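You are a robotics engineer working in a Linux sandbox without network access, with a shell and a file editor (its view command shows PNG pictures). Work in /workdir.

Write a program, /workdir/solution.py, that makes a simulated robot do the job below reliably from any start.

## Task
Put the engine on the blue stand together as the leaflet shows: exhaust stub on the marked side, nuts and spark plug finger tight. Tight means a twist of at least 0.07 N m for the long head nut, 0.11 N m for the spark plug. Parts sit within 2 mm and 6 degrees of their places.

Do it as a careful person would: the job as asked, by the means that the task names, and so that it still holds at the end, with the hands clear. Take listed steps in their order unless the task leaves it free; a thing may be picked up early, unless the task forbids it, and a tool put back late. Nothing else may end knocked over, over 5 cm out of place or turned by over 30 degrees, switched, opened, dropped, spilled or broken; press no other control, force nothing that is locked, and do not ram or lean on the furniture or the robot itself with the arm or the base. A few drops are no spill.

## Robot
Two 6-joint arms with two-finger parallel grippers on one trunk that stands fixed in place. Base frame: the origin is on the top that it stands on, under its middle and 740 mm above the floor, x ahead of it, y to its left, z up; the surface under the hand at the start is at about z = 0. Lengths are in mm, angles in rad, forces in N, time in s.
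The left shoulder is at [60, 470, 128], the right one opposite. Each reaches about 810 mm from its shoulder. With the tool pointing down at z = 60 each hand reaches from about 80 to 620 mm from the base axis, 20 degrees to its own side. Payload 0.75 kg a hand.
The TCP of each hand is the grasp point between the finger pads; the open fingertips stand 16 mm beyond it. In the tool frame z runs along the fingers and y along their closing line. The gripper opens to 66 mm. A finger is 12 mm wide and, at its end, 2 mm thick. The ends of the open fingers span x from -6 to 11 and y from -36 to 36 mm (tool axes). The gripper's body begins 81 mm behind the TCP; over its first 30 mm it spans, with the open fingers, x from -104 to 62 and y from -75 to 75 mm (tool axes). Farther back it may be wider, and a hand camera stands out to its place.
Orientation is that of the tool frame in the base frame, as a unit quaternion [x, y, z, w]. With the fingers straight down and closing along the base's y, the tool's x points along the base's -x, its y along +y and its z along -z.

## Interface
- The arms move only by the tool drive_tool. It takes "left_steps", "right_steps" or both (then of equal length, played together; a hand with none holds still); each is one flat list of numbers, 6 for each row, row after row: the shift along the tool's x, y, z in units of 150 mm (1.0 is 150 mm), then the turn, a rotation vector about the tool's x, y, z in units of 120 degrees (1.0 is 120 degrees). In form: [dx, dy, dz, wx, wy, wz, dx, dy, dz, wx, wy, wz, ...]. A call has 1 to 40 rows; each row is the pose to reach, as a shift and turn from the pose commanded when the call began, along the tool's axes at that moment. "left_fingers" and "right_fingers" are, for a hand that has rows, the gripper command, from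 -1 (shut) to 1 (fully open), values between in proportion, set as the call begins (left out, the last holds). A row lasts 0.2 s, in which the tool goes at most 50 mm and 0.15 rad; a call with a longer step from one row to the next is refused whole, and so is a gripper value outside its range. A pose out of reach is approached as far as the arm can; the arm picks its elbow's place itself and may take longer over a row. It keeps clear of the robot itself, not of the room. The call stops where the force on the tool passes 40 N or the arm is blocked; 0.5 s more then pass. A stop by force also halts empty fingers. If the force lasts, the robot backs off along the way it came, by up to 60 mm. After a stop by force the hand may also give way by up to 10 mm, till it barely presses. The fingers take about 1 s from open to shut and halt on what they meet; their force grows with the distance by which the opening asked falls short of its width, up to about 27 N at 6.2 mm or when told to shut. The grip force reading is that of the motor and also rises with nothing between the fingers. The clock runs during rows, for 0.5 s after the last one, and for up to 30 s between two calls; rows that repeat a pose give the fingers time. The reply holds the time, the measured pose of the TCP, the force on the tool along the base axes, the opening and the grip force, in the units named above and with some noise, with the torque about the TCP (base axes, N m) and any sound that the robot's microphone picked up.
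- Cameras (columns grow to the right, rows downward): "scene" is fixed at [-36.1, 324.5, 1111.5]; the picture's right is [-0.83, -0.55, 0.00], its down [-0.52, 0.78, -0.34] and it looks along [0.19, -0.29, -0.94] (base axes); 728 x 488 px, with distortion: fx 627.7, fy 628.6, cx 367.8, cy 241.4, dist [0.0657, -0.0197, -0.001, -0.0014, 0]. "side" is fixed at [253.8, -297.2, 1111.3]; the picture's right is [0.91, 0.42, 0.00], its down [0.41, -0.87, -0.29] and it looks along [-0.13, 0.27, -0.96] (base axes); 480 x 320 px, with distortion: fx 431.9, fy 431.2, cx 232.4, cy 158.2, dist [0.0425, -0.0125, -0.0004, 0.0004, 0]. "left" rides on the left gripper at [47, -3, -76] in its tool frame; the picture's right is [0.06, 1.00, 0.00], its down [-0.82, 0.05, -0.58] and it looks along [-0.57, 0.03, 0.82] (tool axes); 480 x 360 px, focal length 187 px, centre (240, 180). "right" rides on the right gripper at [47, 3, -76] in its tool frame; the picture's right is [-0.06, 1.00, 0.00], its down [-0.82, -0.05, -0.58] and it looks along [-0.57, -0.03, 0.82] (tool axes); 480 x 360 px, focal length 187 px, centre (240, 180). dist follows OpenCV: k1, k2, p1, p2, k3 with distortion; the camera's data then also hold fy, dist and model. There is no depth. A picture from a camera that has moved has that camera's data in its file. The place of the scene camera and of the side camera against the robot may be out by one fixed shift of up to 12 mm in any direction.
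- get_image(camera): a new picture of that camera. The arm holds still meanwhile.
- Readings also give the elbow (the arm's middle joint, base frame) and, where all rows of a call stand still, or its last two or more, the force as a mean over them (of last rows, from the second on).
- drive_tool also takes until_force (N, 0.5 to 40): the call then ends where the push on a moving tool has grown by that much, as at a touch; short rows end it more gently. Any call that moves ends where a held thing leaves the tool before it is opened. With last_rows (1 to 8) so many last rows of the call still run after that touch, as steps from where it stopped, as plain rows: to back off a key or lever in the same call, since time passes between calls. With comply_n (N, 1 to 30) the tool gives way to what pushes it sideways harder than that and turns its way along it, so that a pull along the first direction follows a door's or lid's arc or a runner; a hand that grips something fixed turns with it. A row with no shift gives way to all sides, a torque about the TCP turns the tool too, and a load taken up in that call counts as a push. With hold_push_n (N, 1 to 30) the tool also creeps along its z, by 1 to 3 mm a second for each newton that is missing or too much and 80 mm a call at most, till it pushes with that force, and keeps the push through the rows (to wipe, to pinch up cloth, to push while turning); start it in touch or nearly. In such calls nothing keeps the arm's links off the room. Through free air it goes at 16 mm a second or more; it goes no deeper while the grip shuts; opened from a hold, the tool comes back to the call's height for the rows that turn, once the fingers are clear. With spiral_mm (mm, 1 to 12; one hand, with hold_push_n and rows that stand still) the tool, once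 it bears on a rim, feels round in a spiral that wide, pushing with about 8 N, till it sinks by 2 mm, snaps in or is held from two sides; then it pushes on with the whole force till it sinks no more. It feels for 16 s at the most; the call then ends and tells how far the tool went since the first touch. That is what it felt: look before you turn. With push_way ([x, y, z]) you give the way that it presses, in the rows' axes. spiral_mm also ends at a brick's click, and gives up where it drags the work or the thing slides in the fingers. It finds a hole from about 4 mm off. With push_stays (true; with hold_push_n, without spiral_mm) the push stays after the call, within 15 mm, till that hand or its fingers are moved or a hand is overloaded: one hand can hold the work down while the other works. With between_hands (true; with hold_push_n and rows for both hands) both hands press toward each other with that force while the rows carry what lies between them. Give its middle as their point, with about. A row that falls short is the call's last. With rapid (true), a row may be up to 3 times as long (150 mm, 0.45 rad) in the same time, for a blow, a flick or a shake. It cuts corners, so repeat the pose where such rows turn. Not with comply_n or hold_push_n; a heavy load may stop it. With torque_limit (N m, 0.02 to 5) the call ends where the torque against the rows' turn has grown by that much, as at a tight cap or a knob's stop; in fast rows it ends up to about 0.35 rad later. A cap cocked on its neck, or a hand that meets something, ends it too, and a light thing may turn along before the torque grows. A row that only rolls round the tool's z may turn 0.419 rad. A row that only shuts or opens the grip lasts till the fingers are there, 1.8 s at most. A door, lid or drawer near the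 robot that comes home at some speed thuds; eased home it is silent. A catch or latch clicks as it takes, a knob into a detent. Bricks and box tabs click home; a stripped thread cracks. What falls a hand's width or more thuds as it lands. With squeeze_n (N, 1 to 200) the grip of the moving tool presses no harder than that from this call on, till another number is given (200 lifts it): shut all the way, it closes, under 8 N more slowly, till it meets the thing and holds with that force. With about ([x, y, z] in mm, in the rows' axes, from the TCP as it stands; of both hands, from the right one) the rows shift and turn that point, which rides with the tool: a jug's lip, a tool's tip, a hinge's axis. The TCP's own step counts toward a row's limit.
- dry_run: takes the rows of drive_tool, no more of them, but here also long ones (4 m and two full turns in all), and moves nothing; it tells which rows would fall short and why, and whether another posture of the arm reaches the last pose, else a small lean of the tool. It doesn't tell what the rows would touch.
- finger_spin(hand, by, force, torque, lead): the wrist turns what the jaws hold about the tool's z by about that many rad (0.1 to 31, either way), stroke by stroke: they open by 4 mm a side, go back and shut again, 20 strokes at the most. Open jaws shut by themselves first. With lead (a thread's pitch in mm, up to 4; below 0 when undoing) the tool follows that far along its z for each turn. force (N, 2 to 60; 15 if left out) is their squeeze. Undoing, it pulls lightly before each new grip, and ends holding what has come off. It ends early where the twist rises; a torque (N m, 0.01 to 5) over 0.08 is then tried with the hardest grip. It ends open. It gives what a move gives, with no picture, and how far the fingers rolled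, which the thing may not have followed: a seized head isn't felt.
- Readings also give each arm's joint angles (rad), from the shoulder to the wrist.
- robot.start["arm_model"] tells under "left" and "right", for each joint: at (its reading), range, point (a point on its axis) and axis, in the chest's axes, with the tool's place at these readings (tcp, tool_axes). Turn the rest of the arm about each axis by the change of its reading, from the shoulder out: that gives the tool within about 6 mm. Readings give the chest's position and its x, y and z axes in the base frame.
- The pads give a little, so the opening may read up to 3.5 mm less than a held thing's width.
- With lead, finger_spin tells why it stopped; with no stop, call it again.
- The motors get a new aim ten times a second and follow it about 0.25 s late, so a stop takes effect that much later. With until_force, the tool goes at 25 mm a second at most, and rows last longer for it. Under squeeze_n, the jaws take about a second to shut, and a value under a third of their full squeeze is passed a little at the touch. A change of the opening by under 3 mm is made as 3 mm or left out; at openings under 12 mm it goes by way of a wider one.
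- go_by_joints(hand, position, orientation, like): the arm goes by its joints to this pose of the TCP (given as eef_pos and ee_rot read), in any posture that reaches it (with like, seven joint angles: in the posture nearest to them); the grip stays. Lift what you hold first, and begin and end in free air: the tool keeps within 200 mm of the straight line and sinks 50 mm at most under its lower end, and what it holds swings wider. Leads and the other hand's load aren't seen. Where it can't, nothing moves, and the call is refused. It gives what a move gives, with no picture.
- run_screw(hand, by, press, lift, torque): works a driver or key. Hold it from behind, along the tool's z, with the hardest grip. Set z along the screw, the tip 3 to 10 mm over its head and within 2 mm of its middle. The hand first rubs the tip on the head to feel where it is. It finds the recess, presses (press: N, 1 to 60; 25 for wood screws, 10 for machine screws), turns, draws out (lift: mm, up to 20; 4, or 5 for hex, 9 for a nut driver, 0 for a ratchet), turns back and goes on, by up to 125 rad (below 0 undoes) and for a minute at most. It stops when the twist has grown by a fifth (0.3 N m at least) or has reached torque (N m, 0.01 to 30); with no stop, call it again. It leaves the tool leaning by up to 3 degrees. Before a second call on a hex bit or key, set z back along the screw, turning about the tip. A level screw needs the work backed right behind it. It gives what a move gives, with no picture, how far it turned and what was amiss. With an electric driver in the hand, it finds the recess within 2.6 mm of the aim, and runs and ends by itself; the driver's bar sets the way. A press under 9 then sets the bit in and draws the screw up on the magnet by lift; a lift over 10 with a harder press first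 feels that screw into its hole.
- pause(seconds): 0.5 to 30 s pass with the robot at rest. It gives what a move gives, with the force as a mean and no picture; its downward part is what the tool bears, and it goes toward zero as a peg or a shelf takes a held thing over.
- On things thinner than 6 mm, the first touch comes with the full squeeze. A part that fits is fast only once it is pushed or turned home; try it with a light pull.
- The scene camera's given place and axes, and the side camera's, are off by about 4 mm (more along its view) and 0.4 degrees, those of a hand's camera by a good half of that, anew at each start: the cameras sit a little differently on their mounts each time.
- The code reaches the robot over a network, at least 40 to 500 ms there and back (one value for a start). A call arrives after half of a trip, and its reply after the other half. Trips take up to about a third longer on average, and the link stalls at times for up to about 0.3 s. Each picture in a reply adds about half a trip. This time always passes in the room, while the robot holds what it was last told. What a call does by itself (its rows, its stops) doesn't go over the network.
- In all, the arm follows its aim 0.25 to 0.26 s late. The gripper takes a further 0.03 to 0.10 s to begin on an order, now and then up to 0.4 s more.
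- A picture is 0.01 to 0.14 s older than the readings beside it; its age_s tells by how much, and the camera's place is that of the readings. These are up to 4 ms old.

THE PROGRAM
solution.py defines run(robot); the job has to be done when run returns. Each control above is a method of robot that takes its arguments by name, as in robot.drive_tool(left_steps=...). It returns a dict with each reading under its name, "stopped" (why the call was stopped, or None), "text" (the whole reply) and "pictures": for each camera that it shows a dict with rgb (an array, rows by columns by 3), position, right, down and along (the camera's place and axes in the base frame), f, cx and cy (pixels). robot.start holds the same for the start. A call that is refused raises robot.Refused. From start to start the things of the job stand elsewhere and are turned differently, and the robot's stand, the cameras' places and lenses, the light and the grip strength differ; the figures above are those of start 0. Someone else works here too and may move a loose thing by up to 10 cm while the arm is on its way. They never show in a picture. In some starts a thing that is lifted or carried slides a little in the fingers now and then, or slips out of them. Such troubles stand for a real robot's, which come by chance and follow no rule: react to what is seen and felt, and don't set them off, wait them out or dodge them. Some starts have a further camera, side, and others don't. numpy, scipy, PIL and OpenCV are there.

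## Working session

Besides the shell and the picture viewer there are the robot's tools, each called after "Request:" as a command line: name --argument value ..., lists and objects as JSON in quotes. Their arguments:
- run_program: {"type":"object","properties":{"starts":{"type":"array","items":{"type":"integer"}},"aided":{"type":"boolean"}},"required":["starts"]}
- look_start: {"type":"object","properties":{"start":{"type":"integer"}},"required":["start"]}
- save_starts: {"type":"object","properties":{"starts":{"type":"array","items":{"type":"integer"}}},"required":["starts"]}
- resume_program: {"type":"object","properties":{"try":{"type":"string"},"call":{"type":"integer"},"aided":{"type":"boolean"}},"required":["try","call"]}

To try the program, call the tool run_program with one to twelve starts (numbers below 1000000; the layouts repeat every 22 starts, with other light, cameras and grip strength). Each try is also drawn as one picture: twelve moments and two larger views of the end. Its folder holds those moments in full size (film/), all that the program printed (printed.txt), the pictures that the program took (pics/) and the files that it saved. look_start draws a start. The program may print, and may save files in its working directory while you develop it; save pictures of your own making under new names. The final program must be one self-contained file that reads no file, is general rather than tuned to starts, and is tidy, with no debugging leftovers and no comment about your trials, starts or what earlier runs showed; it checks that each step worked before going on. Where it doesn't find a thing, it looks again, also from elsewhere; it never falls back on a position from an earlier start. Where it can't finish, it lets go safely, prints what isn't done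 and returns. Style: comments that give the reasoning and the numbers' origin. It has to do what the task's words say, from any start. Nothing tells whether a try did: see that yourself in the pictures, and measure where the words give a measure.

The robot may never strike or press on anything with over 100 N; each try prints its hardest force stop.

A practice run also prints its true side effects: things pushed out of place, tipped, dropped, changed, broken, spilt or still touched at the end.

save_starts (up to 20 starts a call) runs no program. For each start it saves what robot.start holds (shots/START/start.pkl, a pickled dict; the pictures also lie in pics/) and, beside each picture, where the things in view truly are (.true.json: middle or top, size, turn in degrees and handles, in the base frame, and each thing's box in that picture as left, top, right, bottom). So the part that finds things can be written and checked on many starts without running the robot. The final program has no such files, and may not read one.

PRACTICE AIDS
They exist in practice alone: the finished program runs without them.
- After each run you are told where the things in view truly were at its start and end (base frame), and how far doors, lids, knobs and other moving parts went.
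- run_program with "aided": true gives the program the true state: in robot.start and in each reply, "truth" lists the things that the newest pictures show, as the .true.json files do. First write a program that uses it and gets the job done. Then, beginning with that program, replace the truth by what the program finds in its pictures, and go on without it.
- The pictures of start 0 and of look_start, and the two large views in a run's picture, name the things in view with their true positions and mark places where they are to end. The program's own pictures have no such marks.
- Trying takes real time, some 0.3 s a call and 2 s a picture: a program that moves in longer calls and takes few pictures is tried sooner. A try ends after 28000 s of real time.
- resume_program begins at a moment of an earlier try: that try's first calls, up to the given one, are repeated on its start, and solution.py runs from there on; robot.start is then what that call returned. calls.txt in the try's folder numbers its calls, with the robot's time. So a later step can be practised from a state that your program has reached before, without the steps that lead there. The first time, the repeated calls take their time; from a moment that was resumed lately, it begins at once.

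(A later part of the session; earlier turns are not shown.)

Request:
run_program --starts '[201,202,200,204,205,206]' --aided true

```text
start 201: the program ran to its end; ended at 335 s after 162 calls; force stops 0; side effects: none; picture: runs/034_start201/film.png
truly, at the start (base frame, mm): base gasket middle [53.0, 213.0, 22.0], turned -93.0 degrees; cylinder middle [189.0, 221.0, 39.0], turned -91.0 degrees; head gasket middle [47.0, 110.0, 22.0], turned -93.0 degrees; cylinder head middle [179.0, 323.0, 11.0], turned -109.0 degrees; head washer middle [125.0, -238.0, 22.0], turned -53.0 degrees; long head nut middle [135.0, -168.0, 22.0], turned -53.0 degrees; long head nut middle [165.0, -208.0, 22.0], turned -53.0 degrees; long head nut middle [195.0, -248.0, 22.0], turned -53.0 degrees; long head nut middle [224.0, -288.0, 22.0], turned -53.0 degrees; spark plug middle [135.0, -336.0, 52.0], turned -53.0 degrees; engine leaflet middle [424.0, 320.0, 133.0], turned -73.0 degrees; engine parts board middle [144.0, -255.0, 14.0], turned -53.0 degrees
truly, at the end (base frame, mm): base gasket middle [399.0, -5.0, 1.0], turned 0.0 degrees; cylinder middle [189.0, 221.0, 39.0], turned -91.0 degrees; head gasket middle [47.0, 110.0, 22.0], turned -93.0 degrees; cylinder head middle [179.0, 323.0, 11.0], turned -109.0 degrees; head washer middle [125.0, -238.0, 22.0], turned -53.0 degrees; long head nut middle [135.0, -168.0, 22.0], turned -53.0 degrees; long head nut middle [165.0, -208.0, 22.0], turned -53.0 degrees; long head nut middle [195.0, -248.0, 22.0], turned -53.0 degrees; long head nut middle [224.0, -288.0, 22.0], turned -53.0 degrees; spark plug middle [135.0, -336.0, 52.0], turned -53.0 degrees; engine leaflet middle [424.0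, 320.0, 133.0], turned -73.0 degrees; engine parts board middle [144.0, -255.0, 14.0], turned -53.0 degrees; gasket rest middle [50.0, 161.0, 11.0], turned -93.0 degrees
#162 calls 162 robot s 334.1 real s 464 cpu 114 rss 223

start 202: the program ran to its end; ended at 293 s after 119 calls; force stops 0; side effects: none; picture: runs/034_start202/film.png
truly, at the start (base frame, mm): base gasket middle [69.0, 314.0, 22.0], turned -96.0 degrees; cylinder middle [201.0, 227.0, 39.0], turned -68.0 degrees; head gasket middle [59.0, 211.0, 22.0], turned -96.0 degrees; cylinder head middle [239.0, 383.0, 11.0], turned -115.0 degrees; head washer middle [44.0, -163.0, 22.0], turned -68.0 degrees; head washer middle [63.0, -210.0, 22.0], turned -68.0 degrees; head washer middle [81.0, -256.0, 22.0], turned -68.0 degrees; head washer middle [100.0, -303.0, 22.0], turned -68.0 degrees; long head nut middle [91.0, -145.0, 22.0], turned -68.0 degrees; long head nut middle [109.0, -192.0, 22.0], turned -68.0 degrees; long head nut middle [128.0, -238.0, 22.0], turned -68.0 degrees; long head nut middle [146.0, -285.0, 22.0], turned -68.0 degrees; spark plug middle [48.0, -307.0, 52.0], turned -68.0 degrees; engine leaflet middle [467.0, 301.0, 133.0], turned -103.0 degrees; gasket rest middle [64.0, 262.0, 11.0], turned -96.0 degrees
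truly, at the end (base frame, mm): base gasket middle [69.0, 314.0, 22.0], turned -96.0 degrees; cylinder middle [201.0, 227.0, 39.0], turned -68.0 degrees; head gasket middle [359.0, -20.0, 1.0], turned 59.0 degrees; cylinder head middle [239.0, 383.0, 11.0], turned -115.0 degrees; head washer middle [44.0, -163.0, 22.0], turned -68.0 degrees; head washer middle [63.0, -210.0, 22.0], turned -68.0 degrees; head washer middle [81.0, -256.0, 22.0], turned -68.0 degrees; head washer middle [100.0, -303.0, 22.0], turned -68.0 degrees; long head nut middle [91.0, -145.0, 22.0], turned -68.0 degrees; long head nut middle [109.0, -192.0, 22.0], turned -68.0 degrees; long head nut middle [128.0, -238.0, 22.0], turned -68.0 degrees; long head nut middle [146.0, -285.0, 22.0], turned -68.0 degrees; spark plug middle [48.0, -307.0, 52.0], turned -68.0 degrees; engine leaflet middle [467.0, 301.0, 133.0], turned -103.0 degrees; engine parts board middle [77.0, -231.0, 14.0], turned -68.0 degrees; gasket rest middle [64.0, 262.0, 11.0], turned -96.0 degrees
#119 calls 119 robot s 292.6 real s 402 cpu 84 rss 223

start 200: the program ran to its end; ended at 460 s after 279 calls; force stops 0; side effects: none; picture: runs/034_start200/film.png
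truly, at the start (base frame, mm): base gasket middle [44.0, 230.0, 22.0], turned -85.0 degrees; cylinder middle [194.0, 194.0, 39.0], turned -65.0 degrees; head gasket middle [52.0, 127.0, 22.0], turned -85.0 degrees; cylinder head middle [226.0, 323.0, 11.0], turned -124.0 degrees; head washer middle [134.0, -185.0, 22.0], turned -114.0 degrees; head washer middle [114.0, -231.0, 22.0], turned -114.0 degrees; long head nut middle [199.0, -159.0, 22.0], turned -114.0 degrees; long head nut middle [179.0, -205.0, 22.0], turned -114.0 degrees; long head nut middle [159.0, -251.0, 22.0], turned -114.0 degrees; long head nut middle [139.0, -296.0, 22.0], turned -114.0 degrees; spark plug middle [54.0, -243.0, 52.0], turned -114.0 degrees; engine leaflet middle [439.0, 254.0, 133.0], turned -91.0 degrees
truly, at the end (base frame, mm): dowel sleeve middle [87.0, -166.0, 20.0], turned -114.0 degrees; base gasket middle [44.0, 230.0, 22.0], turned -85.0 degrees; cylinder middle [194.0, 194.0, 39.0], turned -65.0 degrees; head gasket middle [52.0, 127.0, 22.0], turned -85.0 degrees; cylinder head middle [226.0, 323.0, 11.0], turned -124.0 degrees; head washer middle [290.0, -186.0, 1.0], turned -19.0 degrees; head washer middle [93.0, -278.0, 22.0], turned -114.0 degrees; long head nut middle [199.0, -161.0, 22.0], turned -114.0 degrees; long head nut middle [179.0, -207.0, 22.0], turned -114.0 degrees; long head nut middle [159.0, -253.0, 22.0], turned -114.0 degrees; long head nut middle [139.0, -298.0, 22.0], turned -114.0 degrees; spark plug middle [53.0, -244.0, 52.0], turned -114.0 degrees; engine parts board middle [128.0, -212.0, 14.0], turned -114.0 degrees; engine leaflet middle [439.0, 254.0, 133.0], turned -91.0 degrees; gasket rest middle [48.0, 179.0, 11.0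], turned -85.0 degrees
#279 calls 279 robot s 459.4 real s 615 cpu 81 rss 232

start 204: the program ran to its end; ended at 472 s after 254 calls; force stops 2, the hardest at 44 N; side effects: none; picture: runs/034_start204/film.png
truly, at the start (base frame, mm): dowel sleeve middle [224.0, -121.0, 20.0], turned -119.0 degrees; dowel sleeve middle [200.0, -165.0, 20.0], turned -119.0 degrees; base gasket middle [47.0, 291.0, 22.0], turned -97.0 degrees; cylinder middle [221.0, 212.0, 39.0], turned -60.0 degrees; head gasket middle [35.0, 188.0, 22.0], turned -97.0 degrees; cylinder head middle [250.0, 377.0, 11.0], turned -110.0 degrees; head washer middle [268.0, -145.0, 22.0], turned -119.0 degrees; head washer middle [244.0, -189.0, 22.0], turned -119.0 degrees; head washer middle [220.0, -233.0, 22.0], turned -119.0 degrees; head washer middle [196.0, -277.0, 22.0], turned -119.0 degrees; long head nut middle [312.0, -169.0, 22.0], turned -119.0 degrees; long head nut middle [288.0, -213.0, 22.0], turned -119.0 degrees; long head nut middle [264.0, -257.0, 22.0], turned -119.0 degrees; long head nut middle [240.0, -301.0, 22.0], turned -119.0 degrees; spark plug middle [159.0, -240.0, 52.0], turned -119.0 degrees; engine parts board middle [236.0, -213.0, 14.0], turned -119.0 degrees
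truly, at the end (base frame, mm): dowel sleeve middle [224.0, -121.0, 20.0], turned -119.0 degrees; dowel sleeve middle [200.0, -165.0, 20.0], turned -119.0 degrees; base gasket middle [170.0, 302.0, 1.0], turned 1.0 degrees; cylinder middle [221.0, 212.0, 39.0], turned -60.0 degrees; head gasket middle [35.0, 188.0, 22.0], turned -97.0 degrees; cylinder head middle [250.0, 377.0, 11.0], turned -110.0 degrees; head washer middle [268.0, -145.0, 22.0], turned -119.0 degrees; head washer middle [244.0, -189.0, 22.0], turned -119.0 degrees; head washer middle [220.0, -233.0, 22.0], turned -119.0 degrees; head washer middle [196.0, -277.0, 22.0], turned -119.0 degrees; long head nut middle [312.0, -169.0, 22.0], turned -119.0 degrees; long head nut middle [288.0, -213.0, 22.0], turned -119.0 degrees; long head nut middle [264.0, -257.0, 22.0], turned -119.0 degrees; long head nut middle [240.0, -301.0, 22.0], turned -119.0 degrees; spark plug middle [159.0, -240.0, 52.0], turned -119.0 degrees; gasket rest middle [41.0, 240.0, 11.0], turned -97.0 degrees
#254 calls 254 robot s 472.2 real s 615 cpu 111 rss 224

start 205: the program ran to its end; ended at 154 s after 65 calls; force stops 0; side effects: none; picture: runs/034_start205/film.png
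truly, at the start (base frame, mm): dowel sleeve middle [71.0, -165.0, 20.0], turned -84.0 degrees; dowel sleeve middle [76.0, -215.0, 20.0], turned -84.0 degrees; base gasket middle [85.0, 249.0, 22.0], turned -89.0 degrees; cylinder middle [229.0, 220.0, 39.0], turned -58.0 degrees; head gasket middle [86.0, 145.0, 22.0], turned -89.0 degrees; cylinder head middle [244.0, 354.0, 11.0], turned -82.0 degrees; head washer middle [120.0, -160.0, 22.0], turned -84.0 degrees; head washer middle [125.0, -210.0, 22.0], turned -84.0 degrees; head washer middle [130.0, -260.0, 22.0], turned -84.0 degrees; head washer middle [135.0, -309.0, 22.0], turned -84.0 degrees; long head nut middle [170.0, -155.0, 22.0], turned -84.0 degrees; long head nut middle [175.0, -205.0, 22.0], turned -84.0 degrees; long head nut middle [180.0, -255.0, 22.0], turned -84.0 degrees; long head nut middle [185.0, -304.0, 22.0], turned -84.0 degrees; spark plug middle [84.0, -299.0, 52.0], turned -84.0 degrees; engine leaflet middle [437.0, 243.0, 133.0], turned -86.0 degrees
truly, at the end (base frame, mm): dowel sleeve middle [71.0, -165.0, 20.0], turned -84.0 degrees; dowel sleeve middle [76.0, -215.0, 20.0], turned -84.0 degrees; base gasket middle [85.0, 249.0, 22.0], turned -90.0 degrees; cylinder middle [229.0, 220.0, 39.0], turned -58.0 degrees; head gasket middle [347.0, -120.0, 1.0], turned 0.0 degrees; cylinder head middle [244.0, 354.0, 11.0], turned -82.0 degrees; head washer middle [120.0, -160.0, 22.0], turned -84.0 degrees; head washer middle [125.0, -210.0, 22.0], turned -84.0 degrees; head washer middle [130.0, -260.0, 22.0], turned -84.0 degrees; head washer middle [135.0, -309.0, 22.0], turned -84.0 degrees; long head nut middle [170.0, -155.0, 22.0], turned -84.0 degrees; long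 head nut middle [175.0, -205.0, 22.0], turned -84.0 degrees; long head nut middle [180.0, -255.0, 22.0], turned -84.0 degrees; long head nut middle [185.0, -304.0, 22.0], turned -84.0 degrees; spark plug middle [84.0, -299.0, 52.0], turned -84.0 degrees; engine parts board middle [133.0, -234.0, 14.0], turned -84.0 degrees
#65 calls 65 robot s 153.4 real s 267 cpu 72 rss 224

start 206: the program ran to its end; ended at 619 s after 283 calls; force stops 0; side effects: none; picture: runs/034_start206/film.png
truly, at the start (base frame, mm): dowel sleeve middle [254.0, -213.0, 20.0], turned -126.0 degrees; dowel sleeve middle [224.0, -253.0, 20.0], turned -126.0 degrees; base gasket middle [30.0, 290.0, 22.0], turned -86.0 degrees; cylinder middle [241.0, 224.0, 39.0], turned -93.0 degrees; head gasket middle [38.0, 186.0, 22.0], turned -86.0 degrees; cylinder head middle [196.0, 375.0, 11.0], turned -122.0 degrees; head washer middle [294.0, -243.0, 22.0], turned -126.0 degrees; head washer middle [265.0, -283.0, 22.0], turned -126.0 degrees; head washer middle [235.0, -323.0, 22.0], turned -126.0 degrees; head washer middle [206.0, -363.0, 22.0], turned -126.0 degrees; long head nut middle [335.0, -272.0, 22.0], turned -126.0 degrees; long head nut middle [305.0, -312.0, 22.0], turned -126.0 degrees; long head nut middle [275.0, -353.0, 22.0], turned -126.0 degrees; long head nut middle [246.0, -393.0, 22.0], turned -126.0 degrees; spark plug middle [174.0, -322.0, 52.0], turned -126.0 degrees; engine parts board middle [254.0, -306.0, 14.0], turned -126.0 degrees
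truly, at the end (base frame, mm): dowel sleeve middle [253.0, -214.0, 20.0], turned -126.0 degrees; dowel sleeve middle [223.0, -254.0, 20.0], turned -126.0 degrees; base gasket middle [30.0, 290.0, 22.0], turned -86.0 degrees; cylinder middle [241.0, 224.0, 39.0], turned -93.0 degrees; head gasket middle [38.0, 186.0, 22.0], turned -86.0 degrees; cylinder head middle [196.0, 375.0, 11.0], turned -122.0 degrees; head washer middle [293.0, -243.0, 22.0], turned -126.0 degrees; head washer middle [354.0, -188.0, 1.0], turned 180.0 degrees; head washer middle [234.0, -324.0, 22.0], turned -126.0 degrees; head washer middle [204.0, -364.0, 22.0], turned -126.0 degrees; long head nut middle [333.0, -273.0, 22.0], turned -126.0 degrees; long head nut middle [304.0, -313.0, 22.0], turned -126.0 degrees; long head nut middle [274.0, -353.0, 22.0], turned -126.0 degrees; long head nut middle [245.0, -394.0, 22.0], turned -126.0 degrees; spark plug middle [173.0, -323.0, 52.0], turned -126.0 degrees; engine parts board middle [253.0, -307.0, 14.0], turned -126.0 degrees
#283 calls 283 robot s 617.7 real s 737 cpu 106 rss 233
```

```bash
cd /workdir; grep -H "== result" runs/034_start*/log.txt | sed 's/runs.034_start//; s/.log.txt:== result//' | sort -k2,3 -k4,8 | cut -c1-130; grep -H "stopped in.*limit" runs/034_start204/log.txt | cut -c1-200
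```

```text
201 base gasket squeeze 12 press 0 tilt 0 pinch 7.9 17.9 take no free way for the left arm
201 base gasket squeeze 12 press 0 tilt 20 pinch 7.9 16.4 take no free way for the left arm
204 base gasket squeeze 12 press 0 tilt 0 pinch 6.6 0.0 lift
204 base gasket squeeze 12 press 0 tilt 20 pinch 0.0 0.0 take the base gasket is not where it was
201 base gasket squeeze 12 press 5 tilt 0 pinch 7.9 17.9 take no free way for the left arm
201 base gasket squeeze 12 press 5 tilt 20 pinch 0.0 0.0 take the base gasket is not where it was
204 base gasket squeeze 12 press 5 tilt 0 pinch 6.6 0.0 lift
204 base gasket squeeze 12 press 5 tilt 20 pinch 18.2 18.2 take the fingers shut to 18.2 mm, which is not the base gasket
201 base gasket squeeze 2.5 press 0 tilt 0 pinch 7.9 16.4 take no free way for the left arm
201 base gasket squeeze 2.5 press 0 tilt 20 pinch 7.9 17.9 take no free way for the left arm
204 base gasket squeeze 2.5 press 0 tilt 0 pinch 6.6 0.0 lift
204 base gasket squeeze 2.5 press 0 tilt 20 pinch 6.6 0.0 lift
201 base gasket squeeze 2.5 press 5 tilt 0 pinch 7.9 16.4 take no free way for the left arm
201 base gasket squeeze 2.5 press 5 tilt 20 pinch 7.9 16.4 take the fingers did not get round the base gasket
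204 base gasket squeeze 2.5 press 5 tilt 0 pinch 19.1 19.1 take the fingers shut to 19.1 mm, which is not the base gasket
204 base gasket squeeze 2.5 press 5 tilt 20 pinch 16.8 16.8 take the fingers shut to 16.8 mm, which is not the base gasket
201 base gasket squeeze 4 press 0 tilt 0 pinch 7.9 16.4 take no free way for the left arm
201 base gasket squeeze 4 press 0 tilt 20 pinch 7.9 16.4 take no free way for the left arm
204 base gasket squeeze 4 press 0 tilt 0 pinch 6.6 0.0 lift
204 base gasket squeeze 4 press 0 tilt 20 pinch 6.6 0.0 lift
201 base gasket squeeze 4 press 5 tilt 0 pinch 7.9 17.9 take no free way for the left arm
201 base gasket squeeze 4 press 5 tilt 20 pinch 7.9 17.9 take no free way for the left arm
204 base gasket squeeze 4 press 5 tilt 0 pinch 14.5 14.5 take the fingers shut to 14.5 mm, which is not the base gasket
204 base gasket squeeze 4 press 5 tilt 20 pinch 17.8 17.8 take the fingers shut to 17.8 mm, which is not the base gasket
201 base gasket squeeze 7 press 0 tilt 0 pinch 7.9 17.9 take no free way for the left arm
201 base gasket squeeze 7 press 0 tilt 20 pinch 7.9 17.9 take no free way for the left arm
204 base gasket squeeze 7 press 0 tilt 0 pinch 6.9 0.0 lift
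204 base gasket squeeze 7 press 0 tilt 20 pinch 6.6 0.0 lift
201 base gasket squeeze 7 press 5 tilt 0 pinch 7.9 17.9 take no free way for the left arm
201 base gasket squeeze 7 press 5 tilt 20 pinch 0.0 0.0 take the base gasket is not where it was
204 base gasket squeeze 7 press 5 tilt 0 pinch 18.2 18.2 take the fingers shut to 18.2 mm, which is not the base gasket
204 base gasket squeeze 7 press 5 tilt 20 pinch 17.5 17.5 take the fingers shut to 17.5 mm, which is not the base gasket
202 head gasket squeeze 12 press 0 tilt 0 pinch 11.5 22.1 take no free way for the left arm
202 head gasket squeeze 12 press 5 tilt 0 pinch 11.5 22.1 take no free way for the left arm
202 head gasket squeeze 2.5 press 0 tilt 0 pinch 11.5 22.1 take no free way for the left arm
202 head gasket squeeze 2.5 press 0 tilt 20 pinch 0.0 0.0 take the head gasket is not where it was
202 head gasket squeeze 2.5 press 5 tilt 0 pinch 18.4 18.4 take the fingers shut to 18.4 mm, which is not the head gasket
205 head gasket squeeze 2.5 press 5 tilt 20 pinch 11.5 20.0 take the fingers did not get round the head gasket
202 head gasket squeeze 4 press 0 tilt 0 pinch 11.5 22.1 take no free way for the left arm
202 head gasket squeeze 4 press 0 tilt 20 pinch 0.0 0.0 take the head gasket is not where it was
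202 head gasket squeeze 4 press 5 tilt 0 pinch 11.5 22.1 take no free way for the left arm
202 head gasket squeeze 7 press 0 tilt 0 pinch 0.0 0.0 take the head gasket is not where it was
202 head gasket squeeze 7 press 5 tilt 0 pinch 11.5 22.1 take no free way for the left arm
200 washer squeeze 12 press 0 tilt 0 pinch 13.7 13.7 OK 0.77 z 26.8 lean 0.7
206 washer squeeze 12 press 0 tilt 0 pinch 12.9 12.9 OK 0.92 z 26.1 lean 2.1
200 washer squeeze 12 press 0 tilt 20 pinch 12.9 12.9 OK 0.74 z 25.8 lean 0.2
206 washer squeeze 12 press 0 tilt 20 pinch 12.9 12.6 OK 0.74 z 27.2 lean 0.8
200 washer squeeze 12 press 5 tilt 0 pinch 12.9 12.9 OK 0.88 z 27.1 lean 1.3
206 washer squeeze 12 press 5 tilt 0 pinch 12.6 12.9 OK 0.88 z 24.2 lean 1.4
200 washer squeeze 12 press 5 tilt 20 pinch 12.9 12.6 OK 0.87 z 29.2 lean 0.8
206 washer squeeze 12 press 5 tilt 20 pinch 8.7 8.7 take the fingers shut to 8.7 mm, which is not the washer
200 washer squeeze 2.5 press 0 tilt 0 pinch 14.1 14.1 OK 0.68 z 24.5 lean 0.6
206 washer squeeze 2.5 press 0 tilt 0 pinch 13.2 13.2 OK 0.81 z 25.5 lean 1.2
200 washer squeeze 2.5 press 0 tilt 20 pinch 12.9 12.9 OK 0.95 z 30.0 lean 0.4
206 washer squeeze 2.5 press 0 tilt 20 pinch 13.2 13.2 OK 0.62 z 24.3 lean 0.8
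200 washer squeeze 2.5 press 5 tilt 0 pinch 22.9 22.9 take the fingers shut to 22.9 mm, which is not the washer
206 washer squeeze 2.5 press 5 tilt 0 pinch 16.8 0.0 lift
200 washer squeeze 2.5 press 5 tilt 20 pinch 22.9 22.9 take the fingers shut to 22.9 mm, which is not the washer
206 washer squeeze 2.5 press 5 tilt 20 pinch 21.0 21.0 take the fingers shut to 21.0 mm, which is not the washer
200 washer squeeze 4 press 0 tilt 0 pinch 13.7 12.9 OK 0.26 z 26.1 lean 1.3
206 washer squeeze 4 press 0 tilt 0 pinch 13.2 13.2 OK 0.94 z 25.0 lean 0.6
200 washer squeeze 4 press 0 tilt 20 pinch 12.9 12.9 OK 0.63 z 28.6 lean 1.3
206 washer squeeze 4 press 0 tilt 20 pinch 12.9 12.9 OK 0.60 z 27.1 lean 0.6
200 washer squeeze 4 press 5 tilt 0 pinch 23.7 23.7 take the fingers shut to 23.7 mm, which is not the washer
206 washer squeeze 4 press 5 tilt 0 pinch 22.4 22.4 take the fingers shut to 22.4 mm, which is not the washer
200 washer squeeze 4 press 5 tilt 20 pinch 21.8 21.8 take the fingers shut to 21.8 mm, which is not the washer
206 washer squeeze 4 press 5 tilt 20 pinch 21.6 21.6 take the fingers shut to 21.6 mm, which is not the washer
200 washer squeeze 7 press 0 tilt 0 pinch 13.7 12.9 OK 0.23 z 25.0 lean 1.4
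206 washer squeeze 7 press 0 tilt 0 pinch 12.9 12.9 OK 0.89 z 27.6 lean 1.0
200 washer squeeze 7 press 0 tilt 20 pinch 12.9 12.9 OK 0.95 z 28.7 lean 0.4
206 washer squeeze 7 press 0 tilt 20 pinch 13.2 13.2 OK 0.62 z 26.3 lean 0.6
200 washer squeeze 7 press 5 tilt 0 pinch 22.9 22.9 take the fingers shut to 22.9 mm, which is not the washer
206 washer squeeze 7 press 5 tilt 0 pinch 17.9 17.9 take the fingers shut to 17.9 mm, which is not the washer
200 washer squeeze 7 press 5 tilt 20 pinch 23.3 23.3 take the fingers shut to 23.3 mm, which is not the washer
206 washer squeeze 7 press 5 tilt 20 pinch 21.8 21.8 take the fingers shut to 21.8 mm, which is not the washer
runs/034_start204/log.txt:   #53 drive_tool: {'left_fingers': -1.0, 'squeeze_n': 4} stopped in row 1 (left hand): the force on the tool passed its limit at 44 N (the readings are from after the stop);
runs/034_start204/log.txt:   #168 drive_tool: {} stopped in row 3 (left hand): the force on the tool passed its limit at 41 N (the readings are from after the stop); the commanded pose is now the meas
```

```bash
cd /workdir; wc -l src/*.py
```

```text
    90 src/10_geom.py
   115 src/20_shape.py
   265 src/25_parts.py
   250 src/30_view.py
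   181 src/40_arm.py
   241 src/50_world.py
   123 src/60_hand.py
   229 src/70_grips.py
    74 src/72_blots.py
   262 src/75_scout.py
   253 src/80_fit.py
   200 src/85_screw.py
   196 src/90_job.py
  2479 total
```

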